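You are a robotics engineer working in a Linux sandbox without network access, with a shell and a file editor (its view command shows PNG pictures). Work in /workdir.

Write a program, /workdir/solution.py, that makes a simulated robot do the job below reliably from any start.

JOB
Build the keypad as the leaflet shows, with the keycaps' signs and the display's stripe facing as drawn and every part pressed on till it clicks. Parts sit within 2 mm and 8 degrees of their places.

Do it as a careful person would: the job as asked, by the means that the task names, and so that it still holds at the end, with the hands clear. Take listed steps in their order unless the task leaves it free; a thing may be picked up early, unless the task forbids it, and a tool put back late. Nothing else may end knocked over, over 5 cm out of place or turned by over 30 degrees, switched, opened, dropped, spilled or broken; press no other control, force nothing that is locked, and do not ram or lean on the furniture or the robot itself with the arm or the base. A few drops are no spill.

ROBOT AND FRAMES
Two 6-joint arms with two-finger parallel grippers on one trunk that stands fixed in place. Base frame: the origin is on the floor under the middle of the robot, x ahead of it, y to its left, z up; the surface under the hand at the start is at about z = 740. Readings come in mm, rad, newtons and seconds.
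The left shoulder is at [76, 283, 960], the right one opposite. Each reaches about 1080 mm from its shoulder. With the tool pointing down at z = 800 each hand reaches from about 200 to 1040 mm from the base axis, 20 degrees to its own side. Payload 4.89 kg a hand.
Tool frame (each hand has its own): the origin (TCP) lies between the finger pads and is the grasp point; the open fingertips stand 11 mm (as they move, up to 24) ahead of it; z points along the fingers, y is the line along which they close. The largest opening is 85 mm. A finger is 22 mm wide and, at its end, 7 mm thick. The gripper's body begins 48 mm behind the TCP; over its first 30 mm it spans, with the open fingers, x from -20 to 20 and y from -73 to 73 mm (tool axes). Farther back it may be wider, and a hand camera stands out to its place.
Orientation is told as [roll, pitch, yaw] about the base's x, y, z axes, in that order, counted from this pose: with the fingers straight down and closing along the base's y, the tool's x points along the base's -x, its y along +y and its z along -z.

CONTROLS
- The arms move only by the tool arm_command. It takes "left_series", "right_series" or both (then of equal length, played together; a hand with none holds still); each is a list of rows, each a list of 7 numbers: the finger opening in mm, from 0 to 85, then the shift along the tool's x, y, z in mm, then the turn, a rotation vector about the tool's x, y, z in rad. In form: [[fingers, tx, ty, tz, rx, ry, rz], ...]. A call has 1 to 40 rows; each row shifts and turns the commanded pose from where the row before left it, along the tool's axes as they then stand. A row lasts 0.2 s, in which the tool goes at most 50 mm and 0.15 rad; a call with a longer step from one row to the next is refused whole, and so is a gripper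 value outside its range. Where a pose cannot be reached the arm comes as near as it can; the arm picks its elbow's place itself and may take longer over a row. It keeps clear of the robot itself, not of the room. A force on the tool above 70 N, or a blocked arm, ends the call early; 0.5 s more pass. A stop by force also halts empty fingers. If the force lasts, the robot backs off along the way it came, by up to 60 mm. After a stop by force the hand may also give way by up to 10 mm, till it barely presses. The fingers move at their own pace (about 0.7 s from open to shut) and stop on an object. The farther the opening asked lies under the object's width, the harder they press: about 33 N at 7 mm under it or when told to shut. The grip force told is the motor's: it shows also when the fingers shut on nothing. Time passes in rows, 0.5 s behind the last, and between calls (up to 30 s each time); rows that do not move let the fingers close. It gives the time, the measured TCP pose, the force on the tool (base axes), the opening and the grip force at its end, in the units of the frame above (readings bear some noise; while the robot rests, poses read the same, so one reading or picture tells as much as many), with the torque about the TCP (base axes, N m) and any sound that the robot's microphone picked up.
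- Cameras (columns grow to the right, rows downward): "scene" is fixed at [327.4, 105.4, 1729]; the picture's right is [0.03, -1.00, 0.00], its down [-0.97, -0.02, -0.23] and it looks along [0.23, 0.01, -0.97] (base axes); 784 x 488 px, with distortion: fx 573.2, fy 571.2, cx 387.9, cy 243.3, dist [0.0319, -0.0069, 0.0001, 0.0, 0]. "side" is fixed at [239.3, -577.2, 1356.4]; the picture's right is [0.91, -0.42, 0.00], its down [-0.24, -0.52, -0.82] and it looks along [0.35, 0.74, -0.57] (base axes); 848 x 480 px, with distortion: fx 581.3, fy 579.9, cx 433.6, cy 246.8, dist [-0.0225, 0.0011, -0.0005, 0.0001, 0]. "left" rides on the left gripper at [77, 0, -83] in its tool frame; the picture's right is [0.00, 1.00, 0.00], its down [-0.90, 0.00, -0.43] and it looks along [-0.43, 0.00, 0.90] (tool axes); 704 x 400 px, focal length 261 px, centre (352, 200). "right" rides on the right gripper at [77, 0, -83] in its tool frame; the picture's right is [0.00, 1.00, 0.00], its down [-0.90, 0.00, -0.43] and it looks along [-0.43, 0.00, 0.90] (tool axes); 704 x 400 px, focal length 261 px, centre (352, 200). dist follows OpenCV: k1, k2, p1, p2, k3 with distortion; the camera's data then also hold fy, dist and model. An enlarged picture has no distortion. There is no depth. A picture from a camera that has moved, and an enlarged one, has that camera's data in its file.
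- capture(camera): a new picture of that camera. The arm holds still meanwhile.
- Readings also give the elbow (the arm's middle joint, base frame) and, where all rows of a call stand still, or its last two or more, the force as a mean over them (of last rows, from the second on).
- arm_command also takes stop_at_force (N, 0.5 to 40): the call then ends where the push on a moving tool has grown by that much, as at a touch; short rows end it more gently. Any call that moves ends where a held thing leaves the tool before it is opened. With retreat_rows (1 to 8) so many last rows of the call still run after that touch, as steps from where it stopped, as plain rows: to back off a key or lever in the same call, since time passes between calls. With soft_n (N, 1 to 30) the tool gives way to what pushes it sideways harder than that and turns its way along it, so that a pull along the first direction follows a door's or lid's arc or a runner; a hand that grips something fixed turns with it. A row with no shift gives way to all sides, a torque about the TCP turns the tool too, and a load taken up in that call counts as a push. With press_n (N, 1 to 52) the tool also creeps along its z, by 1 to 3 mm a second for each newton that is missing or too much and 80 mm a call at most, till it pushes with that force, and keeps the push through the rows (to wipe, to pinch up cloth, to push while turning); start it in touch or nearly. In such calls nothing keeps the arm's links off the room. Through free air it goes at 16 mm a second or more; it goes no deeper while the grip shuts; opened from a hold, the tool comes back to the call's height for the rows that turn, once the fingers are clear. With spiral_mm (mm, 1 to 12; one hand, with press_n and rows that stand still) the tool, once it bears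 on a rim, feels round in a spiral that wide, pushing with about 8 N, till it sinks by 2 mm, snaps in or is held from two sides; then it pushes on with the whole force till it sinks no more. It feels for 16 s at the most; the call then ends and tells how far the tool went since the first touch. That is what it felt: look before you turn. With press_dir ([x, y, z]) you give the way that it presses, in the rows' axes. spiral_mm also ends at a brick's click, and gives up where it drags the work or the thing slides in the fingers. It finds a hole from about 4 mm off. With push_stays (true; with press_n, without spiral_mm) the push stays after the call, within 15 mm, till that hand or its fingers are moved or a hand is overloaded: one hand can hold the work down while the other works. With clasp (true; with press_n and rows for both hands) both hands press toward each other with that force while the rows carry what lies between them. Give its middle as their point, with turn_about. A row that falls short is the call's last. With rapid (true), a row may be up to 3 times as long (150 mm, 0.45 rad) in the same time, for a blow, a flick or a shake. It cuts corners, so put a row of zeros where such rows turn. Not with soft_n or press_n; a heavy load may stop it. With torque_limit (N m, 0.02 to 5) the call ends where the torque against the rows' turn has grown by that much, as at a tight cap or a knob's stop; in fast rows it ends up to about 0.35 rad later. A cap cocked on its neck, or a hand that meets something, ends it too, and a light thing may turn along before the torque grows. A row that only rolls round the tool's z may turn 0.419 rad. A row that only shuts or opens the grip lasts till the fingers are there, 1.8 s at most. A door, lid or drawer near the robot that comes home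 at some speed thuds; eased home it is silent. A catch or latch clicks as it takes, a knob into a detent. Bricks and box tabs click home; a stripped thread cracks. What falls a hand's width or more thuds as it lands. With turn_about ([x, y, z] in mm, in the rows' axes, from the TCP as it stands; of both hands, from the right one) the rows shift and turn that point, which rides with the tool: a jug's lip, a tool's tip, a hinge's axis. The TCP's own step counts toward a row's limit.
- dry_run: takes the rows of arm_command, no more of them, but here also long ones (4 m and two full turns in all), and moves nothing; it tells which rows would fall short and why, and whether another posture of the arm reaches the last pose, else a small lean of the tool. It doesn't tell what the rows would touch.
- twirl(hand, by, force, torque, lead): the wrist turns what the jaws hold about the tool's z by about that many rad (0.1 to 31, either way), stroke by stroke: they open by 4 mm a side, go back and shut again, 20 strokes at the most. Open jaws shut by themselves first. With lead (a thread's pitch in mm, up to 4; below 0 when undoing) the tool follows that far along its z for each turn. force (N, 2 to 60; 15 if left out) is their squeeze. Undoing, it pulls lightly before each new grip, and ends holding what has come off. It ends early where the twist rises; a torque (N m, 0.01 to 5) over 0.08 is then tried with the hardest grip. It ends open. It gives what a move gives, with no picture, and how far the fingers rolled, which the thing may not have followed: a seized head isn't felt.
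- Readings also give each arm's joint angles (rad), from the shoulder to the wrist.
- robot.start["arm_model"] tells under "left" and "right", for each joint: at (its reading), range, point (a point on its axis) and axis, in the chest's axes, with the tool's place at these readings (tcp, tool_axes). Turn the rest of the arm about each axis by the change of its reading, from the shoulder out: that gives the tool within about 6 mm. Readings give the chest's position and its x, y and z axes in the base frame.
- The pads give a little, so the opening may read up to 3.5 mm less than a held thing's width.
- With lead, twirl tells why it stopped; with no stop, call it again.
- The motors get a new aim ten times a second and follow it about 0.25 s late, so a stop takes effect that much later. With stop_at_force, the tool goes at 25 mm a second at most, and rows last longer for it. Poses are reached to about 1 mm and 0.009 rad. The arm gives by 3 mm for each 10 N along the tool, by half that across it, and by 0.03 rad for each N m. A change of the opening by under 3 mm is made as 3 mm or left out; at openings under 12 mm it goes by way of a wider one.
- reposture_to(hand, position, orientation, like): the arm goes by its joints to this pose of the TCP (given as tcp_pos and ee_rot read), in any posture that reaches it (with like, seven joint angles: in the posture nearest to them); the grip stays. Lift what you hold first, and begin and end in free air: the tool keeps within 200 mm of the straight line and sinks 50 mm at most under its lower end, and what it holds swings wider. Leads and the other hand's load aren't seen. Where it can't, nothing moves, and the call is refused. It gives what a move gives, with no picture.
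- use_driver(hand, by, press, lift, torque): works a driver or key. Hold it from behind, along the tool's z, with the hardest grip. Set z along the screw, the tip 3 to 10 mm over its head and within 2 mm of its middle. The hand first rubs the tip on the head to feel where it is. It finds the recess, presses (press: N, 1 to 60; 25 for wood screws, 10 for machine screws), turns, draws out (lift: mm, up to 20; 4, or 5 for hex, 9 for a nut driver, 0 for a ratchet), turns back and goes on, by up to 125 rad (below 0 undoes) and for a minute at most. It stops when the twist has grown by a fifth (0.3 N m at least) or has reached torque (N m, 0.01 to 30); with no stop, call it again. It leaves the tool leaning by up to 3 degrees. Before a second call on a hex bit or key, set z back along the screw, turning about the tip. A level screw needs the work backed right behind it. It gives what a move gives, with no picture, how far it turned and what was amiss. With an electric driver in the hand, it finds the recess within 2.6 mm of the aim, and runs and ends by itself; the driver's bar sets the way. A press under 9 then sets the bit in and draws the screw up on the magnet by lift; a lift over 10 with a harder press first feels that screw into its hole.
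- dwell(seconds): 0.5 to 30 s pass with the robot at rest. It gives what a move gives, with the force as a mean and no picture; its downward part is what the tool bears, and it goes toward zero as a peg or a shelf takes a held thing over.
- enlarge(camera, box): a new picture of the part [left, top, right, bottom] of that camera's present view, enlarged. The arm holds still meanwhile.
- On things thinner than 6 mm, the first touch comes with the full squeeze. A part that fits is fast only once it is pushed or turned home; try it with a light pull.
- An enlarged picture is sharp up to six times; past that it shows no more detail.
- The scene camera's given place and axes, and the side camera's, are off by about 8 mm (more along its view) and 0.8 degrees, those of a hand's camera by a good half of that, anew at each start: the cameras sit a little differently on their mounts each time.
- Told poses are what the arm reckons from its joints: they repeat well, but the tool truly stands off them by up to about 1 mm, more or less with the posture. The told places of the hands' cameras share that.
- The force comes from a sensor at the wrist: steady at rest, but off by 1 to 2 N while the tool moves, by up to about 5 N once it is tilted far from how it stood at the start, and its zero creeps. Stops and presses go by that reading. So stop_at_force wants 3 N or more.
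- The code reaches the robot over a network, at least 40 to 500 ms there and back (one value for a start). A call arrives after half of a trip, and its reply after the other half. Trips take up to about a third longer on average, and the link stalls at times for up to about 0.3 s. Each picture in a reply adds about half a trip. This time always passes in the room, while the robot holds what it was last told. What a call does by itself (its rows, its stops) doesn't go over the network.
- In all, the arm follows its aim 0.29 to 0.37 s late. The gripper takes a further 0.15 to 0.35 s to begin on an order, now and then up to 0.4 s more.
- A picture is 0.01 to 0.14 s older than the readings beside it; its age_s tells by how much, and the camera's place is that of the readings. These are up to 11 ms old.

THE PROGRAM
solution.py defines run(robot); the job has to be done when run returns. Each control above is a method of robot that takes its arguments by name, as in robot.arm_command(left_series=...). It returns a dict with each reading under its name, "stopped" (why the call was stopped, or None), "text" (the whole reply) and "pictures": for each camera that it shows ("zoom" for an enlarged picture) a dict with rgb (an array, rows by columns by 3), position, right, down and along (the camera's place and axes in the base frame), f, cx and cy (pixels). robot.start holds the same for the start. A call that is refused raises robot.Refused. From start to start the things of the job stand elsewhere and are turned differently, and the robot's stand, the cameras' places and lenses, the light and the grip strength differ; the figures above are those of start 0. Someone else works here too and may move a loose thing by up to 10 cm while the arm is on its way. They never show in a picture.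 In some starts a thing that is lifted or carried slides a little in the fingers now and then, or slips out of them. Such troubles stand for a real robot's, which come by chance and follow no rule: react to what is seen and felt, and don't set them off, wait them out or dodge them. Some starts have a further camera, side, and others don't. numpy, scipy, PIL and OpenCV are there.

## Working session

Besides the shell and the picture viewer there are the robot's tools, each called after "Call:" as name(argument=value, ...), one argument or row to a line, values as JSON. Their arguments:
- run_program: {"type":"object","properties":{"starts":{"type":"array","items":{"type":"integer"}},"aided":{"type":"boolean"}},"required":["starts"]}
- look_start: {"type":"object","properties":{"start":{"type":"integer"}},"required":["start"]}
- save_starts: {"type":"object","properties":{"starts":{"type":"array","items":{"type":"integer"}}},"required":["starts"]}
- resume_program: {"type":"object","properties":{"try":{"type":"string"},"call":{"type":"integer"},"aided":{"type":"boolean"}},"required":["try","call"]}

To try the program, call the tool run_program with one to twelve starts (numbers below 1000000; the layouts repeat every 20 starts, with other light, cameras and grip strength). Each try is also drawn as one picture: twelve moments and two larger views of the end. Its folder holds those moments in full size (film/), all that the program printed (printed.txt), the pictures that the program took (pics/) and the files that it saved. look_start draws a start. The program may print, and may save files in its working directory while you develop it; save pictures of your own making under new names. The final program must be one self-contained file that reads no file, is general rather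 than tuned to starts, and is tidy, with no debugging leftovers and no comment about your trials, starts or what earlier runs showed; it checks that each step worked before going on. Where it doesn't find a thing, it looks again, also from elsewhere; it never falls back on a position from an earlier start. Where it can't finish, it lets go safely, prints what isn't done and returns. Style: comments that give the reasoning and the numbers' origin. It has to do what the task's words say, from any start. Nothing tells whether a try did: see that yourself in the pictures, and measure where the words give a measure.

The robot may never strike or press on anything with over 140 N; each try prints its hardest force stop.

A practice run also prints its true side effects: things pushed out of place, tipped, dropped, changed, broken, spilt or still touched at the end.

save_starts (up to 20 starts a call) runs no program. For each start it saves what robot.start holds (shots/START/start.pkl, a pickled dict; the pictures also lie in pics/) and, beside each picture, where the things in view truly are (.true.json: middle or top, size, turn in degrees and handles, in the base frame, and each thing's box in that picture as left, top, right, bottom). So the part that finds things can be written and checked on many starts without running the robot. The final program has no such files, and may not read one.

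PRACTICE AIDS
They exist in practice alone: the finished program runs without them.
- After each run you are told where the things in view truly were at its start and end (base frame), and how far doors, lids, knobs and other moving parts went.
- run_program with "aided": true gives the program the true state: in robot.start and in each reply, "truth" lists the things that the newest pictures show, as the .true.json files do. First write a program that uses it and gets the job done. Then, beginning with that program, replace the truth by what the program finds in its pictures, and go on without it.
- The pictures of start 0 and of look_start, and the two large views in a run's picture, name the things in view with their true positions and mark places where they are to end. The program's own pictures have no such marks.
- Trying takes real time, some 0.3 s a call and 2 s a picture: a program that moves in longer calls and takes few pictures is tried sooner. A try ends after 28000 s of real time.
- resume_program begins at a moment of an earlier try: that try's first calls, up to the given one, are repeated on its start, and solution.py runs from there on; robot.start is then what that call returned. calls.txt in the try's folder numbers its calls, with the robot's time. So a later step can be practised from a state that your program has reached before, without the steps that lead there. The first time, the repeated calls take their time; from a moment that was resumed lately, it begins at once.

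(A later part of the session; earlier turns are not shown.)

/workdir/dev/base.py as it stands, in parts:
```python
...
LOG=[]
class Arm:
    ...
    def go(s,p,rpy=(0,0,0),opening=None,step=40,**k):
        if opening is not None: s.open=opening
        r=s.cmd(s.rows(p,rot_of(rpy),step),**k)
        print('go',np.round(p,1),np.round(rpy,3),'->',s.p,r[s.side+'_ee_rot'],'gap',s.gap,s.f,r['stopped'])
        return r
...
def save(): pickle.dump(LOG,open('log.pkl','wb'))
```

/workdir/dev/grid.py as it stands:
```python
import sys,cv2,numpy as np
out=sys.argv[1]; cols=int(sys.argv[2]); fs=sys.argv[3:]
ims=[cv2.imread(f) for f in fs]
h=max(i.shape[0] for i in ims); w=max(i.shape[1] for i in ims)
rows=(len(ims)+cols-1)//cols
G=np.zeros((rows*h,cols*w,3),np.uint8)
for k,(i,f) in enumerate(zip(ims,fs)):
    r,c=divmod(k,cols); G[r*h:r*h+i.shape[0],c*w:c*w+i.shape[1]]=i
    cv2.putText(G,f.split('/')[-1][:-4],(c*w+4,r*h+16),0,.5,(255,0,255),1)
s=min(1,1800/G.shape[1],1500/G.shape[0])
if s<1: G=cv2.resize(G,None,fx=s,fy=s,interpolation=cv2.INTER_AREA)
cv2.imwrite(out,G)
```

View /workdir/view/a.png

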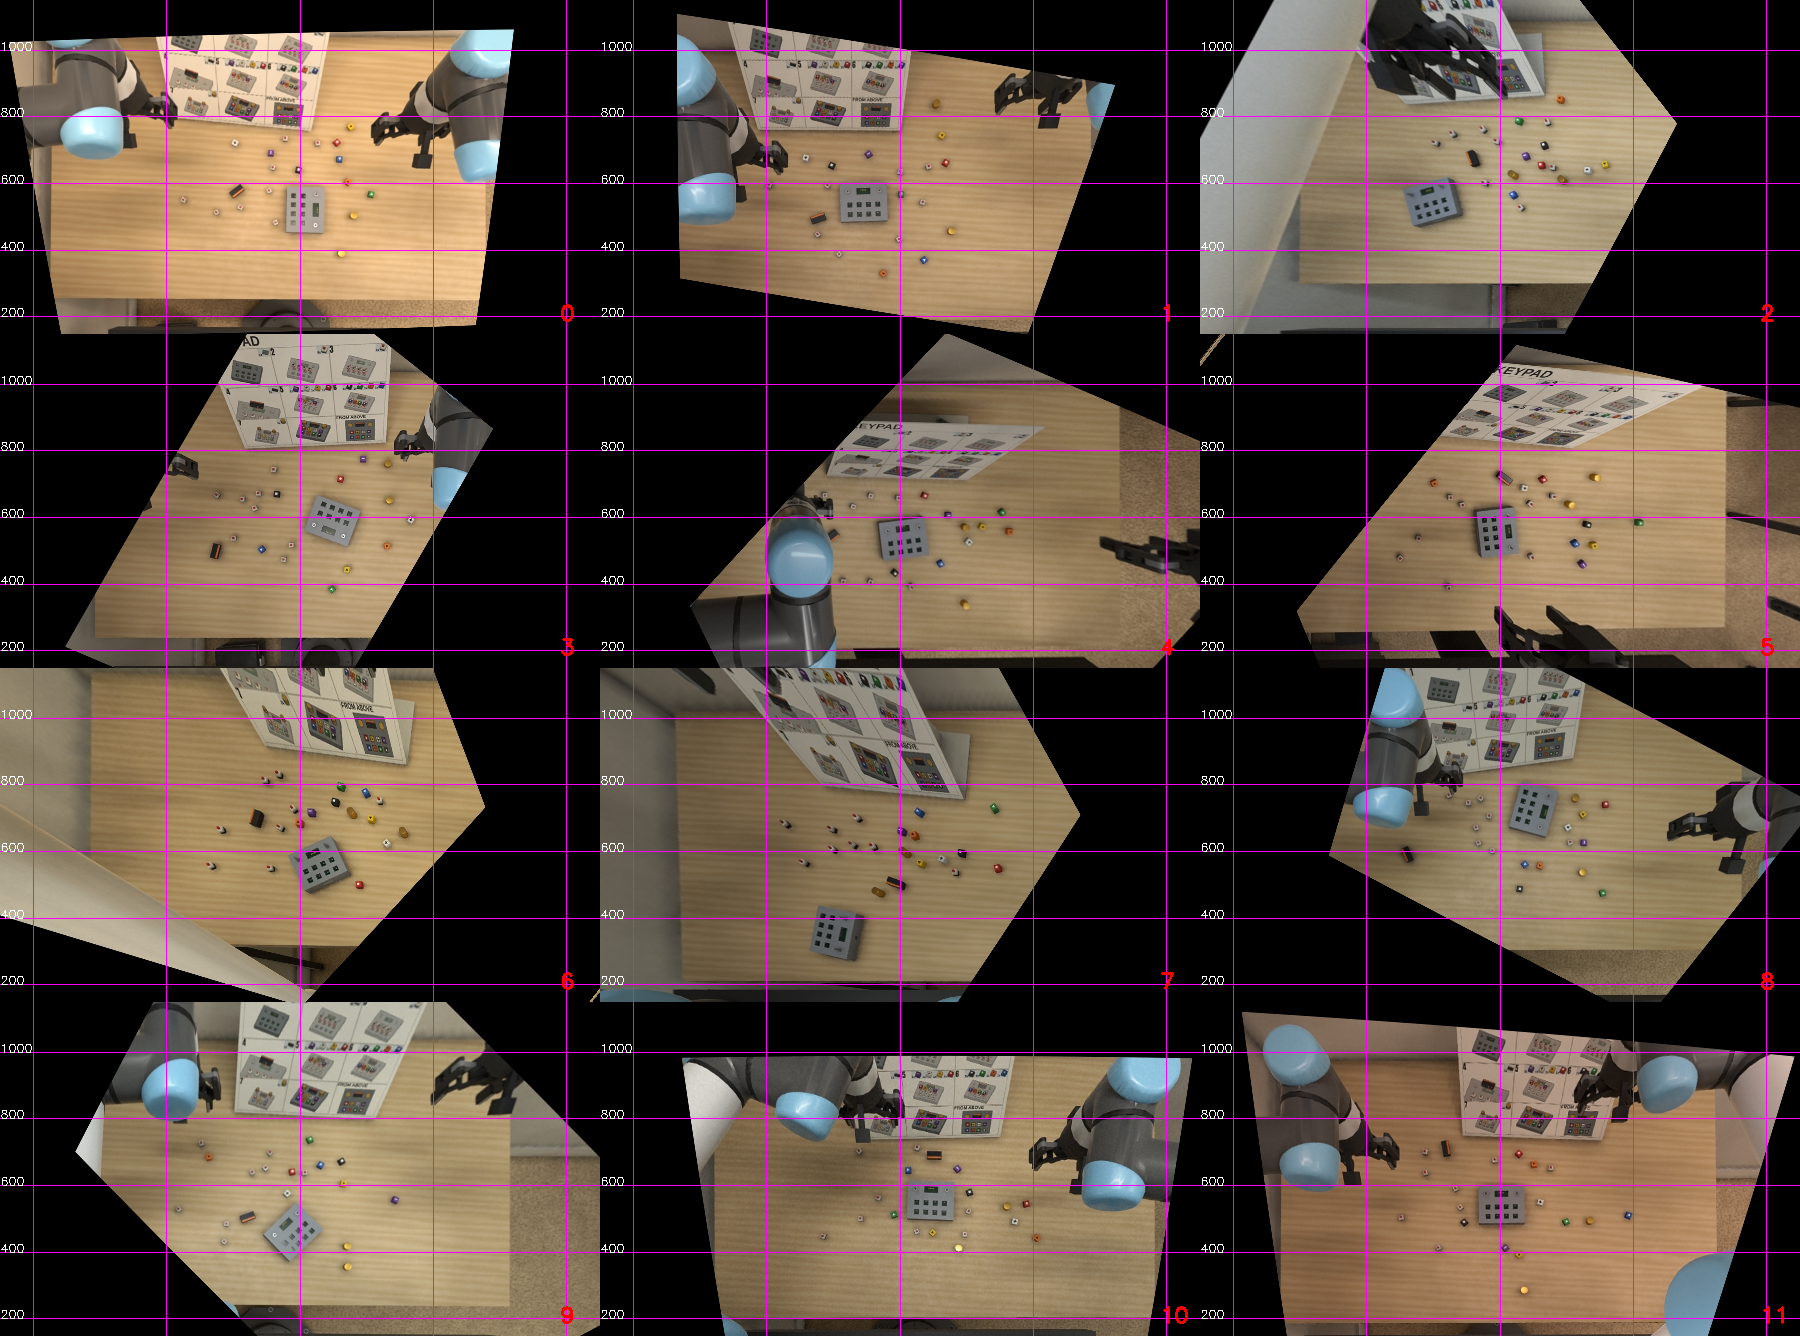

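View /workdir/view/b.png

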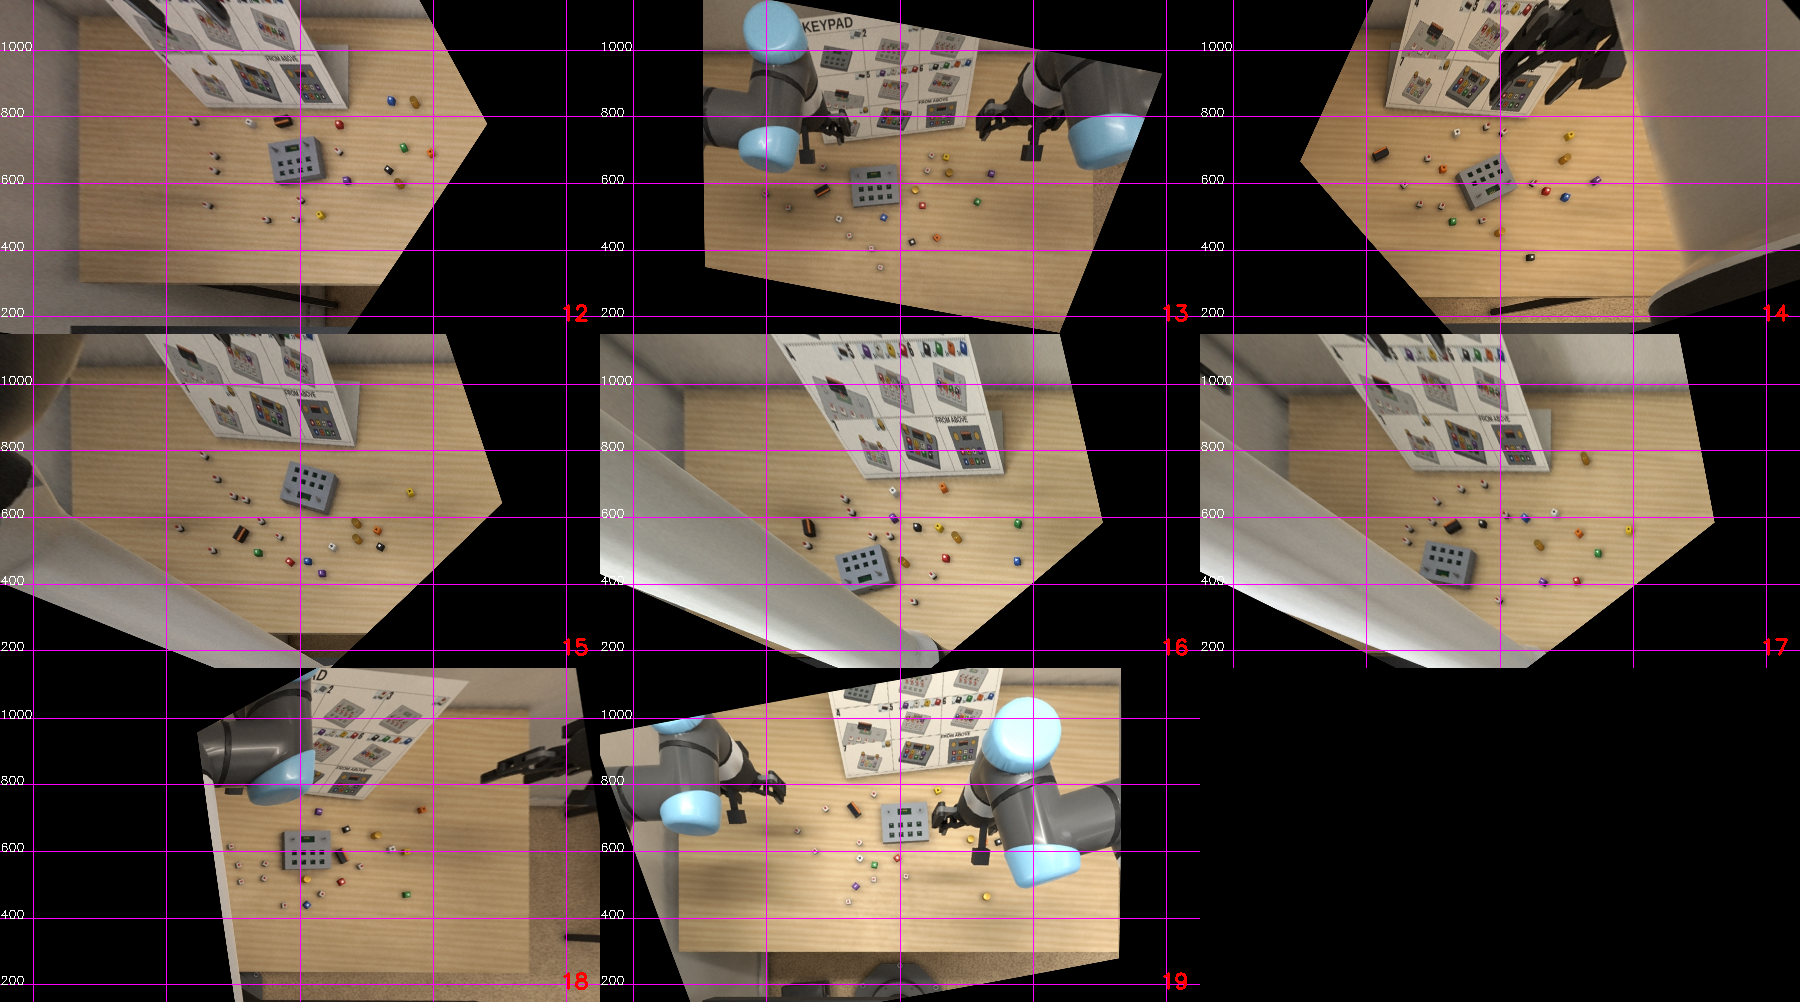

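```bash
cd /workdir; cat dev/base.py > solution.py; cat >> solution.py <<'E'
def run(robot):
    a=Arm(robot,'right'); b=Arm(robot,'left')
    for x in (420,680):
        a.go([x,-230,1080]); b.go([x,230,1080])
        for h in (a,b):
            pic=robot.enlarge(camera=h.side,box=[132,0,572,250])['pictures']['zoom']
            LOG.append(dict(pic=pic,side=h.side,p=h.p.copy(),R=h.R.copy(),tag='survey',gap=h.gap))
    pic=robot.enlarge(camera='right',box=[352,100,704,300])['pictures']['zoom']
    save()
E
```

```text
(no output)
```

Call:
run_program(
  starts=[20,21,22,23,24,25,26,27,28,29],
)

```text
start 20: the program ran to its end; ended at 11 s after 9 calls; force stops 0; side effects: none; picture: runs/006_start20/film.png
truly, at the start (base frame, mm): keypad case middle [516.0, -12.0, 756.0], turned 179.0 degrees; key switch middle [546.0, 353.0, 748.0], turned 155.0 degrees; key switch middle [575.0, 97.0, 748.0], turned -66.0 degrees; key switch middle [509.0, 254.0, 748.0], turned 119.0 degrees; key switch middle [733.0, 48.0, 748.0], turned -95.0 degrees; key switch middle [645.0, 86.0, 748.0], turned 75.0 degrees; key switch middle [479.0, 77.0, 748.0], turned -161.0 degrees; key switch middle [719.0, -49.0, 748.0], turned 6.0 degrees; key switch middle [525.0, 181.0, 748.0], turned 65.0 degrees; red keycap middle [722.0, -108.0, 745.0], turned -48.0 degrees; yellow keycap middle [769.0, -149.0, 745.0], turned 36.0 degrees; white keycap middle [719.0, 199.0, 745.0], turned -30.0 degrees; purple keycap middle [690.0, 91.0, 745.0], turned -5.0 degrees; blue keycap middle [672.0, -116.0, 745.0], turned -5.0 degrees; orange keycap middle [603.0, -141.0, 745.0], turned 50.0 degrees; green keycap middle [566.0, -211.0, 745.0], turned -14.0 degrees
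truly, at the end (base frame, mm): keypad case middle [516.0, -12.0, 756.0], turned 179.0 degrees; key switch middle [546.0, 353.0, 748.0], turned 155.0 degrees; key switch middle [575.0, 97.0, 748.0], turned -66.0 degrees; key switch middle [509.0, 254.0, 748.0], turned 119.0 degrees; key switch middle [733.0, 48.0, 748.0], turned -95.0 degrees; key switch middle [645.0, 86.0, 748.0], turned 75.0 degrees; key switch middle [479.0, 77.0, 748.0], turned -161.0 degrees; key switch middle [719.0, -49.0, 748.0], turned 6.0 degrees; key switch middle [525.0, 181.0, 748.0], turned 65.0 degrees; red keycap middle [722.0, -108.0, 745.0], turned -48.0 degrees; yellow keycap middle [769.0, -149.0, 745.0], turned 36.0 degrees; white keycap middle [719.0, 199.0, 745.0], turned -30.0 degrees; purple keycap middle [690.0, 91.0, 745.0], turned -5.0 degrees; blue keycap middle [672.0, -116.0, 745.0], turned -5.0 degrees; orange keycap middle [603.0, -141.0, 745.0], turned 50.0 degrees; green keycap middle [566.0, -211.0, 745.0], turned -14.0 degrees
go [ 420 -230 1080] [0 0 0] -> [ 419.5 -230.  1079.7] [0.0, -0.004, 0.0] gap 85.1 [-0.1 -0.2 -0.5] None
go [ 420  230 1080] [0 0 0] -> [ 419.2  230.1 1079.2] [0.002, -0.002, 0.0] gap 85.1 [ 0.5  0.2 -0.2] None
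go [ 680 -230 1080] [0 0 0] -> [ 679.9 -229.8 1080.2] [0.0, 0.004, 0.002] gap 85.1 [-0.4  0.3  0. ] None
go [ 680  230 1080] [0 0 0] -> [ 680.2  229.9 1079.5] [0.0, 0.003, 0.0] gap 85.1 [ 0.1  0.2 -0.2] None

start 21: the program ran to its end; ended at 11 s after 9 calls; force stops 0; side effects: none; picture: runs/006_start21/film.png
truly, at the start (base frame, mm): keypad case middle [543.0, 113.0, 756.0], turned -88.0 degrees; key switch middle [596.0, 391.0, 748.0], turned -116.0 degrees; key switch middle [436.0, 10.0, 748.0], turned -151.0 degrees; key switch middle [451.0, 248.0, 748.0], turned 124.0 degrees; key switch middle [634.0, 5.0, 748.0], turned 78.0 degrees; key switch middle [393.0, 185.0, 748.0], turned -141.0 degrees; key switch middle [594.0, 219.0, 748.0], turned 56.0 degrees; key switch middle [544.0, -60.0, 748.0], turned 162.0 degrees; key switch middle [649.0, -77.0, 748.0], turned 20.0 degrees; red keycap middle [661.0, -129.0, 745.0], turned -121.0 degrees; yellow keycap middle [740.0, -116.0, 745.0], turned -31.0 degrees; white keycap middle [676.0, 282.0, 745.0], turned -15.0 degrees; purple keycap middle [687.0, 98.0, 745.0], turned 126.0 degrees; blue keycap middle [375.0, -65.0, 745.0], turned 125.0 degrees; orange keycap middle [336.0, 56.0, 745.0], turned 133.0 degrees; green keycap middle [569.0, 2.0, 745.0], turned 176.0 degrees
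truly, at the end (base frame, mm): keypad case middle [543.0, 113.0, 756.0], turned -88.0 degrees; key switch middle [596.0, 391.0, 748.0], turned -116.0 degrees; key switch middle [436.0, 10.0, 748.0], turned -151.0 degrees; key switch middle [451.0, 248.0, 748.0], turned 124.0 degrees; key switch middle [634.0, 5.0, 748.0], turned 78.0 degrees; key switch middle [393.0, 185.0, 748.0], turned -141.0 degrees; key switch middle [594.0, 219.0, 748.0], turned 56.0 degrees; key switch middle [544.0, -60.0, 748.0], turned 162.0 degrees; key switch middle [649.0, -77.0, 748.0], turned 20.0 degrees; red keycap middle [661.0, -129.0, 745.0], turned -121.0 degrees; yellow keycap middle [740.0, -116.0, 745.0], turned -31.0 degrees; white keycap middle [676.0, 282.0, 745.0], turned -15.0 degrees; purple keycap middle [687.0, 98.0, 745.0], turned 126.0 degrees; blue keycap middle [375.0, -65.0, 745.0], turned 125.0 degrees; orange keycap middle [336.0, 56.0, 745.0], turned 133.0 degrees; green keycap middle [569.0, 2.0, 745.0], turned 176.0 degrees
go [ 420 -230 1080] [0 0 0] -> [ 420.2 -230.7 1079.6] [0.001, -0.003, 0.0] gap 85.2 [ 0.2  0.  -0.1] None
go [ 420  230 1080] [0 0 0] -> [ 421.2  229.7 1080.1] [0.0, 0.0, 0.0] gap 85.2 [ 0.  -0.3  0. ] None
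go [ 680 -230 1080] [0 0 0] -> [ 679.8 -230.3 1079.6] [0.0, 0.004, 0.0] gap 85.2 [ 0.1 -0.1  0.4] None
go [ 680  230 1080] [0 0 0] -> [ 679.8  230.2 1080.6] [0.0, 0.0, 0.0] gap 85.2 [-0.7  0.6  0.1] None

start 22: the program ran to its end; ended at 9 s after 9 calls; force stops 0; side effects: none; picture: runs/006_start22/film.png
truly, at the start (base frame, mm): keypad case middle [539.0, 189.0, 756.0], turned -74.0 degrees; key switch middle [724.0, 5.0, 748.0], turned -13.0 degrees; key switch middle [599.0, 41.0, 748.0], turned -10.0 degrees; key switch middle [748.0, 138.0, 748.0], turned 118.0 degrees; key switch middle [524.0, -68.0, 748.0], turned -50.0 degrees; key switch middle [783.0, -147.0, 748.0], turned -72.0 degrees; key switch middle [645.0, -163.0, 748.0], turned 86.0 degrees; key switch middle [761.0, 47.0, 748.0], turned 128.0 degrees; key switch middle [720.0, 190.0, 748.0], turned 167.0 degrees; red keycap middle [653.0, -129.0, 745.0], turned -82.0 degrees; yellow keycap middle [654.0, -321.0, 745.0], turned 104.0 degrees; white keycap middle [637.0, -269.0, 745.0], turned -93.0 degrees; purple keycap middle [680.0, -82.0, 745.0], turned -69.0 degrees; blue keycap middle [563.0, -45.0, 745.0], turned 31.0 degrees; orange keycap middle [852.0, -185.0, 745.0], turned 170.0 degrees; green keycap middle [787.0, -60.0, 745.0], turned -104.0 degrees
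truly, at the end (base frame, mm): keypad case middle [539.0, 189.0, 756.0], turned -74.0 degrees; key switch middle [724.0, 5.0, 748.0], turned -13.0 degrees; key switch middle [599.0, 41.0, 748.0], turned -10.0 degrees; key switch middle [748.0, 138.0, 748.0], turned 118.0 degrees; key switch middle [524.0, -68.0, 748.0], turned -50.0 degrees; key switch middle [783.0, -147.0, 748.0], turned -72.0 degrees; key switch middle [645.0, -163.0, 748.0], turned 86.0 degrees; key switch middle [761.0, 47.0, 748.0], turned 128.0 degrees; key switch middle [720.0, 190.0, 748.0], turned 167.0 degrees; red keycap middle [653.0, -129.0, 745.0], turned -82.0 degrees; yellow keycap middle [654.0, -321.0, 745.0], turned 104.0 degrees; white keycap middle [637.0, -269.0, 745.0], turned -93.0 degrees; purple keycap middle [680.0, -82.0, 745.0], turned -69.0 degrees; blue keycap middle [563.0, -45.0, 745.0], turned 31.0 degrees; orange keycap middle [852.0, -185.0, 745.0], turned 170.0 degrees; green keycap middle [787.0, -60.0, 745.0], turned -104.0 degrees
go [ 420 -230 1080] [0 0 0] -> [ 419.8 -230.3 1080. ] [0.001, -0.002, 0.0] gap 85.2 [ 0.  -0.2  0.1] None
go [ 420  230 1080] [0 0 0] -> [ 419.7  230.5 1079.7] [0.002, -0.002, 0.002] gap 85.2 [0.5 0.5 0.3] None
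go [ 680 -230 1080] [0 0 0] -> [ 679.9 -230.2 1080.1] [0.0, 0.004, 0.0] gap 85.2 [ 0.1 -0.1  0.1] None
go [ 680  230 1080] [0 0 0] -> [ 679.7  230.  1079.4] [0.0, 0.003, 0.002] gap 85.2 [0.  0.2 0.3] None

start 23: the program ran to its end; ended at 9 s after 9 calls; force stops 0; side effects: none; picture: runs/006_start23/film.png
truly, at the start (base frame, mm): keypad case middle [596.0, -99.0, 756.0], turned 70.0 degrees; key switch middle [679.0, 121.0, 748.0], turned 179.0 degrees; key switch middle [635.0, 132.0, 748.0], turned 111.0 degrees; key switch middle [749.0, 76.0, 748.0], turned 83.0 degrees; key switch middle [661.0, 169.0, 748.0], turned 88.0 degrees; key switch middle [674.0, 244.0, 748.0], turned -39.0 degrees; key switch middle [525.0, 23.0, 748.0], turned -94.0 degrees; key switch middle [482.0, 46.0, 748.0], turned -99.0 degrees; key switch middle [545.0, 193.0, 748.0], turned -85.0 degrees; red keycap middle [723.0, -123.0, 745.0], turned 168.0 degrees; yellow keycap middle [453.0, -142.0, 745.0], turned -95.0 degrees; white keycap middle [601.0, -332.0, 745.0], turned -33.0 degrees; purple keycap middle [783.0, -190.0, 745.0], turned -93.0 degrees; blue keycap middle [512.0, 112.0, 745.0], turned 129.0 degrees; orange keycap middle [523.0, -261.0, 745.0], turned 3.0 degrees; green keycap middle [393.0, -97.0, 745.0], turned -141.0 degrees
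truly, at the end (base frame, mm): keypad case middle [596.0, -99.0, 756.0], turned 70.0 degrees; key switch middle [679.0, 121.0, 748.0], turned 179.0 degrees; key switch middle [635.0, 132.0, 748.0], turned 111.0 degrees; key switch middle [749.0, 76.0, 748.0], turned 83.0 degrees; key switch middle [661.0, 169.0, 748.0], turned 88.0 degrees; key switch middle [674.0, 244.0, 748.0], turned -39.0 degrees; key switch middle [525.0, 23.0, 748.0], turned -94.0 degrees; key switch middle [482.0, 46.0, 748.0], turned -99.0 degrees; key switch middle [545.0, 193.0, 748.0], turned -85.0 degrees; red keycap middle [723.0, -123.0, 745.0], turned 168.0 degrees; yellow keycap middle [453.0, -142.0, 745.0], turned -95.0 degrees; white keycap middle [601.0, -332.0, 745.0], turned -33.0 degrees; purple keycap middle [783.0, -190.0, 745.0], turned -93.0 degrees; blue keycap middle [512.0, 112.0, 745.0], turned 129.0 degrees; orange keycap middle [523.0, -261.0, 745.0], turned 3.0 degrees; green keycap middle [393.0, -97.0, 745.0], turned -141.0 degrees
go [ 420 -230 1080] [0 0 0] -> [ 420.  -230.3 1079.8] [-0.002, -0.001, 0.0] gap 85.3 [-0.1 -0.3 -0.3] None
go [ 420  230 1080] [0 0 0] -> [ 419.7  230.2 1079.8] [0.0, -0.003, 0.003] gap 85.3 [ 0.2 -0.1  0. ] None
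go [ 680 -230 1080] [0 0 0] -> [ 679.6 -230.5 1080. ] [0.0, 0.003, 0.002] gap 85.3 [-0.2  0.4  0. ] None
go [ 680  230 1080] [0 0 0] -> [ 679.4  229.7 1079.6] [0.0, 0.002, 0.002] gap 85.3 [-0.5 -0.4  0.2] None

start 24: the program ran to its end; ended at 10 s after 9 calls; force stops 0; side effects: none; picture: runs/006_start24/film.png
truly, at the start (base frame, mm): keypad case middle [534.0, 0.0, 756.0], turned -83.0 degrees; key switch middle [629.0, 146.0, 748.0], turned -105.0 degrees; key switch middle [406.0, 178.0, 748.0], turned 170.0 degrees; key switch middle [664.0, 231.0, 748.0], turned 91.0 degrees; key switch middle [388.0, -25.0, 748.0], turned -153.0 degrees; key switch middle [625.0, 341.0, 748.0], turned 117.0 degrees; key switch middle [653.0, 11.0, 748.0], turned -6.0 degrees; key switch middle [403.0, 96.0, 748.0], turned 162.0 degrees; key switch middle [661.0, 94.0, 748.0], turned -18.0 degrees; red keycap middle [659.0, -69.0, 745.0], turned 157.0 degrees; yellow keycap middle [564.0, -240.0, 745.0], turned 153.0 degrees; white keycap middle [520.0, -198.0, 745.0], turned -39.0 degrees; purple keycap middle [600.0, -138.0, 745.0], turned -91.0 degrees; blue keycap middle [455.0, -115.0, 745.0], turned -58.0 degrees; orange keycap middle [549.0, -321.0, 745.0], turned -93.0 degrees; green keycap middle [607.0, -300.0, 745.0], turned -52.0 degrees
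truly, at the end (base frame, mm): keypad case middle [534.0, 0.0, 756.0], turned -83.0 degrees; key switch middle [629.0, 146.0, 748.0], turned -105.0 degrees; key switch middle [406.0, 178.0, 748.0], turned 170.0 degrees; key switch middle [664.0, 231.0, 748.0], turned 91.0 degrees; key switch middle [388.0, -25.0, 748.0], turned -153.0 degrees; key switch middle [625.0, 341.0, 748.0], turned 117.0 degrees; key switch middle [653.0, 11.0, 748.0], turned -6.0 degrees; key switch middle [403.0, 96.0, 748.0], turned 162.0 degrees; key switch middle [661.0, 94.0, 748.0], turned -18.0 degrees; red keycap middle [659.0, -69.0, 745.0], turned 157.0 degrees; yellow keycap middle [564.0, -240.0, 745.0], turned 153.0 degrees; white keycap middle [520.0, -198.0, 745.0], turned -39.0 degrees; purple keycap middle [600.0, -138.0, 745.0], turned -91.0 degrees; blue keycap middle [455.0, -115.0, 745.0], turned -58.0 degrees; orange keycap middle [549.0, -321.0, 745.0], turned -93.0 degrees; green keycap middle [607.0, -300.0, 745.0], turned -52.0 degrees
go [ 420 -230 1080] [0 0 0] -> [ 420.4 -230.3 1079.7] [0.0, -0.003, 0.0] gap 85.1 [ 0.1  0.  -0.5] None
go [ 420  230 1080] [0 0 0] -> [ 420.   230.  1079.5] [0.0, 0.0, 0.0] gap 85.1 [ 0.2 -0.2  0.6] None
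go [ 680 -230 1080] [0 0 0] -> [ 680.1 -230.6 1079.8] [0.0, 0.004, 0.0] gap 85.1 [-0.3  0.  -0.4] None
go [ 680  230 1080] [0 0 0] -> [ 680.   230.1 1079.7] [0.0, 0.004, 0.0] gap 85.1 [0.  0.1 0.2] None

start 25: the program ran to its end; ended at 8 s after 9 calls; force stops 0; side effects: none; picture: runs/006_start25/film.png
truly, at the start (base frame, mm): keypad case middle [551.0, 5.0, 756.0], turned -173.0 degrees; key switch middle [474.0, -103.0, 748.0], turned -65.0 degrees; key switch middle [629.0, 105.0, 748.0], turned 13.0 degrees; key switch middle [473.0, 289.0, 748.0], turned -128.0 degrees; key switch middle [653.0, -168.0, 748.0], turned 87.0 degrees; key switch middle [652.0, 141.0, 748.0], turned 92.0 degrees; key switch middle [384.0, 145.0, 748.0], turned 17.0 degrees; key switch middle [631.0, -99.0, 748.0], turned 47.0 degrees; key switch middle [531.0, 234.0, 748.0], turned -17.0 degrees; red keycap middle [703.0, -139.0, 745.0], turned -55.0 degrees; yellow keycap middle [505.0, -293.0, 745.0], turned -166.0 degrees; white keycap middle [678.0, -81.0, 745.0], turned -9.0 degrees; purple keycap middle [448.0, -260.0, 745.0], turned -142.0 degrees; blue keycap middle [511.0, -237.0, 745.0], turned -58.0 degrees; orange keycap middle [693.0, 187.0, 745.0], turned 23.0 degrees; green keycap middle [572.0, -432.0, 745.0], turned -90.0 degrees
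truly, at the end (base frame, mm): keypad case middle [551.0, 5.0, 756.0], turned -173.0 degrees; key switch middle [474.0, -103.0, 748.0], turned -65.0 degrees; key switch middle [629.0, 105.0, 748.0], turned 13.0 degrees; key switch middle [473.0, 289.0, 748.0], turned -128.0 degrees; key switch middle [653.0, -168.0, 748.0], turned 87.0 degrees; key switch middle [652.0, 141.0, 748.0], turned 92.0 degrees; key switch middle [384.0, 145.0, 748.0], turned 17.0 degrees; key switch middle [631.0, -99.0, 748.0], turned 47.0 degrees; key switch middle [531.0, 234.0, 748.0], turned -17.0 degrees; red keycap middle [703.0, -139.0, 745.0], turned -55.0 degrees; yellow keycap middle [505.0, -293.0, 745.0], turned -166.0 degrees; white keycap middle [678.0, -81.0, 745.0], turned -9.0 degrees; purple keycap middle [448.0, -260.0, 745.0], turned -142.0 degrees; blue keycap middle [511.0, -237.0, 745.0], turned -58.0 degrees; orange keycap middle [693.0, 187.0, 745.0], turned 23.0 degrees; green keycap middle [572.0, -432.0, 745.0], turned -90.0 degrees
go [ 420 -230 1080] [0 0 0] -> [ 419.2 -230.3 1079. ] [-0.001, -0.003, 0.0] gap 85.2 [ 0.6 -0.1 -0.2] None
go [ 420  230 1080] [0 0 0] -> [ 420.7  230.2 1079.5] [-0.002, -0.002, 0.002] gap 85.2 [-0.4 -0.1  0. ] None
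go [ 680 -230 1080] [0 0 0] -> [ 679.3 -230.6 1079.9] [-0.002, 0.002, 0.002] gap 85.2 [ 0.  -0.1  0.7] None
go [ 680  230 1080] [0 0 0] -> [ 680.5  229.7 1079.9] [0.0, 0.004, 0.0] gap 85.2 [ 0.2  0.  -0.1] None

start 26: the program ran to its end; ended at 11 s after 9 calls; force stops 0; side effects: none; picture: runs/006_start26/film.png
truly, at the start (base frame, mm): keypad case middle [531.0, -76.0, 756.0], turned -64.0 degrees; key switch middle [728.0, -246.0, 748.0], turned -175.0 degrees; key switch middle [633.0, 218.0, 748.0], turned -76.0 degrees; key switch middle [698.0, 7.0, 748.0], turned 127.0 degrees; key switch middle [527.0, 247.0, 748.0], turned -153.0 degrees; key switch middle [799.0, 51.0, 748.0], turned -94.0 degrees; key switch middle [522.0, 73.0, 748.0], turned 97.0 degrees; key switch middle [780.0, 91.0, 748.0], turned -180.0 degrees; key switch middle [642.0, 45.0, 748.0], turned 154.0 degrees; red keycap middle [479.0, -187.0, 745.0], turned 94.0 degrees; yellow keycap middle [674.0, -221.0, 745.0], turned 82.0 degrees; white keycap middle [601.0, -268.0, 745.0], turned -138.0 degrees; purple keycap middle [690.0, -44.0, 745.0], turned -91.0 degrees; blue keycap middle [751.0, -204.0, 745.0], turned 29.0 degrees; orange keycap middle [657.0, -10.0, 745.0], turned 87.0 degrees; green keycap middle [768.0, -130.0, 745.0], turned -106.0 degrees
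truly, at the end (base frame, mm): keypad case middle [531.0, -76.0, 756.0], turned -64.0 degrees; key switch middle [728.0, -246.0, 748.0], turned -175.0 degrees; key switch middle [633.0, 218.0, 748.0], turned -76.0 degrees; key switch middle [698.0, 7.0, 748.0], turned 127.0 degrees; key switch middle [527.0, 247.0, 748.0], turned -153.0 degrees; key switch middle [799.0, 51.0, 748.0], turned -94.0 degrees; key switch middle [522.0, 73.0, 748.0], turned 97.0 degrees; key switch middle [780.0, 91.0, 748.0], turned -180.0 degrees; key switch middle [642.0, 45.0, 748.0], turned 154.0 degrees; red keycap middle [479.0, -187.0, 745.0], turned 94.0 degrees; yellow keycap middle [674.0, -221.0, 745.0], turned 82.0 degrees; white keycap middle [601.0, -268.0, 745.0], turned -138.0 degrees; purple keycap middle [690.0, -44.0, 745.0], turned -91.0 degrees; blue keycap middle [751.0, -204.0, 745.0], turned 29.0 degrees; orange keycap middle [657.0, -10.0, 745.0], turned 87.0 degrees; green keycap middle [768.0, -130.0, 745.0], turned -106.0 degrees
go [ 420 -230 1080] [0 0 0] -> [ 419.4 -229.5 1079.2] [0.0, -0.004, 0.0] gap 85.2 [0.6 0.1 0.1] None
go [ 420  230 1080] [0 0 0] -> [ 419.9  229.7 1079.5] [-0.002, -0.002, 0.0] gap 85.2 [ 0.5 -0.5 -0.3] None
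go [ 680 -230 1080] [0 0 0] -> [ 679.8 -229.8 1079.5] [0.0, 0.004, 0.0] gap 85.2 [0.6 0.3 0. ] None
go [ 680  230 1080] [0 0 0] -> [ 680.2  229.6 1079.5] [0.0, 0.005, 0.0] gap 85.2 [ 0.1 -0.6  0.3] None

start 27: the program ran to its end; ended at 8 s after 9 calls; force stops 0; side effects: none; picture: runs/006_start27/film.png
truly, at the start (base frame, mm): keypad case middle [336.0, 172.0, 756.0], turned 168.0 degrees; key switch middle [594.0, 66.0, 748.0], turned -161.0 degrees; key switch middle [660.0, 325.0, 748.0], turned 34.0 degrees; key switch middle [644.0, 187.0, 748.0], turned -104.0 degrees; key switch middle [586.0, 185.0, 748.0], turned 132.0 degrees; key switch middle [599.0, 126.0, 748.0], turned 141.0 degrees; key switch middle [547.0, 271.0, 748.0], turned -121.0 degrees; key switch middle [678.0, 111.0, 748.0], turned 122.0 degrees; key switch middle [518.0, -176.0, 748.0], turned -86.0 degrees; red keycap middle [531.0, -301.0, 745.0], turned 14.0 degrees; yellow keycap middle [545.0, -74.0, 745.0], turned 75.0 degrees; white keycap middle [556.0, -139.0, 745.0], turned 67.0 degrees; purple keycap middle [639.0, -19.0, 745.0], turned 76.0 degrees; blue keycap middle [694.0, -71.0, 745.0], turned 58.0 degrees; orange keycap middle [627.0, -56.0, 745.0], turned 102.0 degrees; green keycap middle [706.0, -293.0, 745.0], turned 122.0 degrees
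truly, at the end (base frame, mm): keypad case middle [336.0, 172.0, 756.0], turned 168.0 degrees; key switch middle [594.0, 66.0, 748.0], turned -161.0 degrees; key switch middle [660.0, 325.0, 748.0], turned 34.0 degrees; key switch middle [644.0, 187.0, 748.0], turned -104.0 degrees; key switch middle [586.0, 185.0, 748.0], turned 132.0 degrees; key switch middle [599.0, 126.0, 748.0], turned 141.0 degrees; key switch middle [547.0, 271.0, 748.0], turned -121.0 degrees; key switch middle [678.0, 111.0, 748.0], turned 122.0 degrees; key switch middle [518.0, -176.0, 748.0], turned -86.0 degrees; red keycap middle [531.0, -301.0, 745.0], turned 14.0 degrees; yellow keycap middle [545.0, -74.0, 745.0], turned 75.0 degrees; white keycap middle [556.0, -139.0, 745.0], turned 67.0 degrees; purple keycap middle [639.0, -19.0, 745.0], turned 76.0 degrees; blue keycap middle [694.0, -71.0, 745.0], turned 58.0 degrees; orange keycap middle [627.0, -56.0, 745.0], turned 102.0 degrees; green keycap middle [706.0, -293.0, 745.0], turned 122.0 degrees
go [ 420 -230 1080] [0 0 0] -> [ 419.4 -230.2 1079.5] [0.0, -0.003, -0.002] gap 85.2 [-0.7  0.2 -1.7] None
go [ 420  230 1080] [0 0 0] -> [ 419.7  230.5 1079.1] [0.002, -0.004, -0.001] gap 85.2 [0.2 0.4 0.7] None
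go [ 680 -230 1080] [0 0 0] -> [ 680.2 -230.4 1080. ] [0.0, 0.002, 0.0] gap 85.2 [-1.1  0.  -0.5] None
go [ 680  230 1080] [0 0 0] -> [ 679.5  230.2 1079.8] [0.0, 0.003, -0.002] gap 85.2 [-0.6 -0.1  0.3] None

start 28: the program ran to its end; ended at 9 s after 9 calls; force stops 0; side effects: none; picture: runs/006_start28/film.png
truly, at the start (base frame, mm): keypad case middle [710.0, -92.0, 756.0], turned 164.0 degrees; key switch middle [660.0, 77.0, 748.0], turned -75.0 degrees; key switch middle [756.0, 157.0, 748.0], turned 22.0 degrees; key switch middle [592.0, 29.0, 748.0], turned -86.0 degrees; key switch middle [616.0, -199.0, 748.0], turned 105.0 degrees; key switch middle [694.0, 38.0, 748.0], turned -100.0 degrees; key switch middle [615.0, 71.0, 748.0], turned 110.0 degrees; key switch middle [746.0, 63.0, 748.0], turned 150.0 degrees; key switch middle [733.0, 100.0, 748.0], turned -93.0 degrees; red keycap middle [727.0, -305.0, 745.0], turned -175.0 degrees; yellow keycap middle [698.0, -238.0, 745.0], turned -147.0 degrees; white keycap middle [659.0, -193.0, 745.0], turned 29.0 degrees; purple keycap middle [615.0, -241.0, 745.0], turned 177.0 degrees; blue keycap middle [552.0, -67.0, 745.0], turned -53.0 degrees; orange keycap middle [547.0, -111.0, 745.0], turned -16.0 degrees; green keycap middle [466.0, -296.0, 745.0], turned 15.0 degrees
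truly, at the end (base frame, mm): keypad case middle [710.0, -92.0, 756.0], turned 164.0 degrees; key switch middle [660.0, 77.0, 748.0], turned -75.0 degrees; key switch middle [756.0, 157.0, 748.0], turned 22.0 degrees; key switch middle [592.0, 29.0, 748.0], turned -86.0 degrees; key switch middle [616.0, -199.0, 748.0], turned 105.0 degrees; key switch middle [694.0, 38.0, 748.0], turned -100.0 degrees; key switch middle [615.0, 71.0, 748.0], turned 110.0 degrees; key switch middle [746.0, 63.0, 748.0], turned 150.0 degrees; key switch middle [733.0, 100.0, 748.0], turned -93.0 degrees; red keycap middle [727.0, -305.0, 745.0], turned -175.0 degrees; yellow keycap middle [698.0, -238.0, 745.0], turned -147.0 degrees; white keycap middle [659.0, -193.0, 745.0], turned 29.0 degrees; purple keycap middle [615.0, -241.0, 745.0], turned 177.0 degrees; blue keycap middle [552.0, -67.0, 745.0], turned -53.0 degrees; orange keycap middle [547.0, -111.0, 745.0], turned -16.0 degrees; green keycap middle [466.0, -296.0, 745.0], turned 15.0 degrees
go [ 420 -230 1080] [0 0 0] -> [ 419.4 -230.  1080.4] [-0.002, -0.002, 0.0] gap 85.3 [ 0.1  0.  -0.1] None
go [ 420  230 1080] [0 0 0] -> [ 419.4  230.3 1080.1] [-0.003, -0.003, 0.0] gap 85.3 [-0.7 -1.7  0. ] None
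go [ 680 -230 1080] [0 0 0] -> [ 679.6 -230.  1079.9] [0.0, 0.002, 0.0] gap 85.3 [ 0.3 -0.1 -0.3] None
go [ 680  230 1080] [0 0 0] -> [ 679.8  230.3 1079.3] [0.0, 0.004, 0.0] gap 85.3 [-1.6 -0.4 -0.3] None

start 29: the program ran to its end; ended at 8 s after 9 calls; force stops 0; side effects: none; picture: runs/006_start29/film.png
truly, at the start (base frame, mm): keypad case middle [465.0, 39.0, 756.0], turned -46.0 degrees; key switch middle [437.0, 242.0, 748.0], turned 141.0 degrees; key switch middle [645.0, 160.0, 748.0], turned -53.0 degrees; key switch middle [534.0, 380.0, 748.0], turned 35.0 degrees; key switch middle [657.0, 120.0, 748.0], turned -51.0 degrees; key switch middle [643.0, 3.0, 748.0], turned -88.0 degrees; key switch middle [732.0, 313.0, 748.0], turned 12.0 degrees; key switch middle [490.0, 236.0, 748.0], turned -96.0 degrees; key switch middle [703.0, 108.0, 748.0], turned -136.0 degrees; red keycap middle [647.0, 40.0, 745.0], turned 101.0 degrees; yellow keycap middle [611.0, -112.0, 745.0], turned 168.0 degrees; white keycap middle [581.0, 55.0, 745.0], turned 45.0 degrees; purple keycap middle [563.0, -267.0, 745.0], turned 67.0 degrees; blue keycap middle [667.0, -45.0, 745.0], turned 59.0 degrees; orange keycap middle [691.0, 290.0, 745.0], turned 10.0 degrees; green keycap middle [743.0, -12.0, 745.0], turned 116.0 degrees
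truly, at the end (base frame, mm): keypad case middle [465.0, 39.0, 756.0], turned -46.0 degrees; key switch middle [437.0, 242.0, 748.0], turned 141.0 degrees; key switch middle [645.0, 160.0, 748.0], turned -53.0 degrees; key switch middle [534.0, 380.0, 748.0], turned 35.0 degrees; key switch middle [657.0, 120.0, 748.0], turned -51.0 degrees; key switch middle [643.0, 3.0, 748.0], turned -88.0 degrees; key switch middle [732.0, 313.0, 748.0], turned 12.0 degrees; key switch middle [490.0, 236.0, 748.0], turned -96.0 degrees; key switch middle [703.0, 108.0, 748.0], turned -136.0 degrees; red keycap middle [647.0, 40.0, 745.0], turned 101.0 degrees; yellow keycap middle [611.0, -112.0, 745.0], turned 168.0 degrees; white keycap middle [581.0, 55.0, 745.0], turned 45.0 degrees; purple keycap middle [563.0, -267.0, 745.0], turned 67.0 degrees; blue keycap middle [667.0, -45.0, 745.0], turned 59.0 degrees; orange keycap middle [691.0, 290.0, 745.0], turned 10.0 degrees; green keycap middle [743.0, -12.0, 745.0], turned 116.0 degrees
go [ 420 -230 1080] [0 0 0] -> [ 419.6 -230.2 1079.9] [0.003, -0.003, 0.0] gap 85.3 [0.4 0.2 0.3] None
go [ 420  230 1080] [0 0 0] -> [ 419.8  230.  1079.4] [-0.002, -0.004, 0.0] gap 85.3 [ 0.4 -0.2 -0.1] None
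go [ 680 -230 1080] [0 0 0] -> [ 680.2 -230.7 1079.5] [0.0, 0.002, 0.0] gap 85.3 [-0.1  0.3  0.1] None
go [ 680  230 1080] [0 0 0] -> [ 679.8  229.9 1079.8] [0.0, 0.002, 0.0] gap 85.3 [0.2 0.1 0.1] None
```

```bash
cd /workdir; python3 dev/grid.py view/a.png 2 $(ls runs/006_start27/pics/*zoom.png | head -4) $(ls runs/006_start22/pics/*zoom.png | head -4); python3 dev/grid.py view/b.png 3 $(for s in 20 21 22 23 24 25 26 27 28; do ls runs/006_start$s/pics/*zoom.png | tail -1; done)
```

```text
(no output)
```

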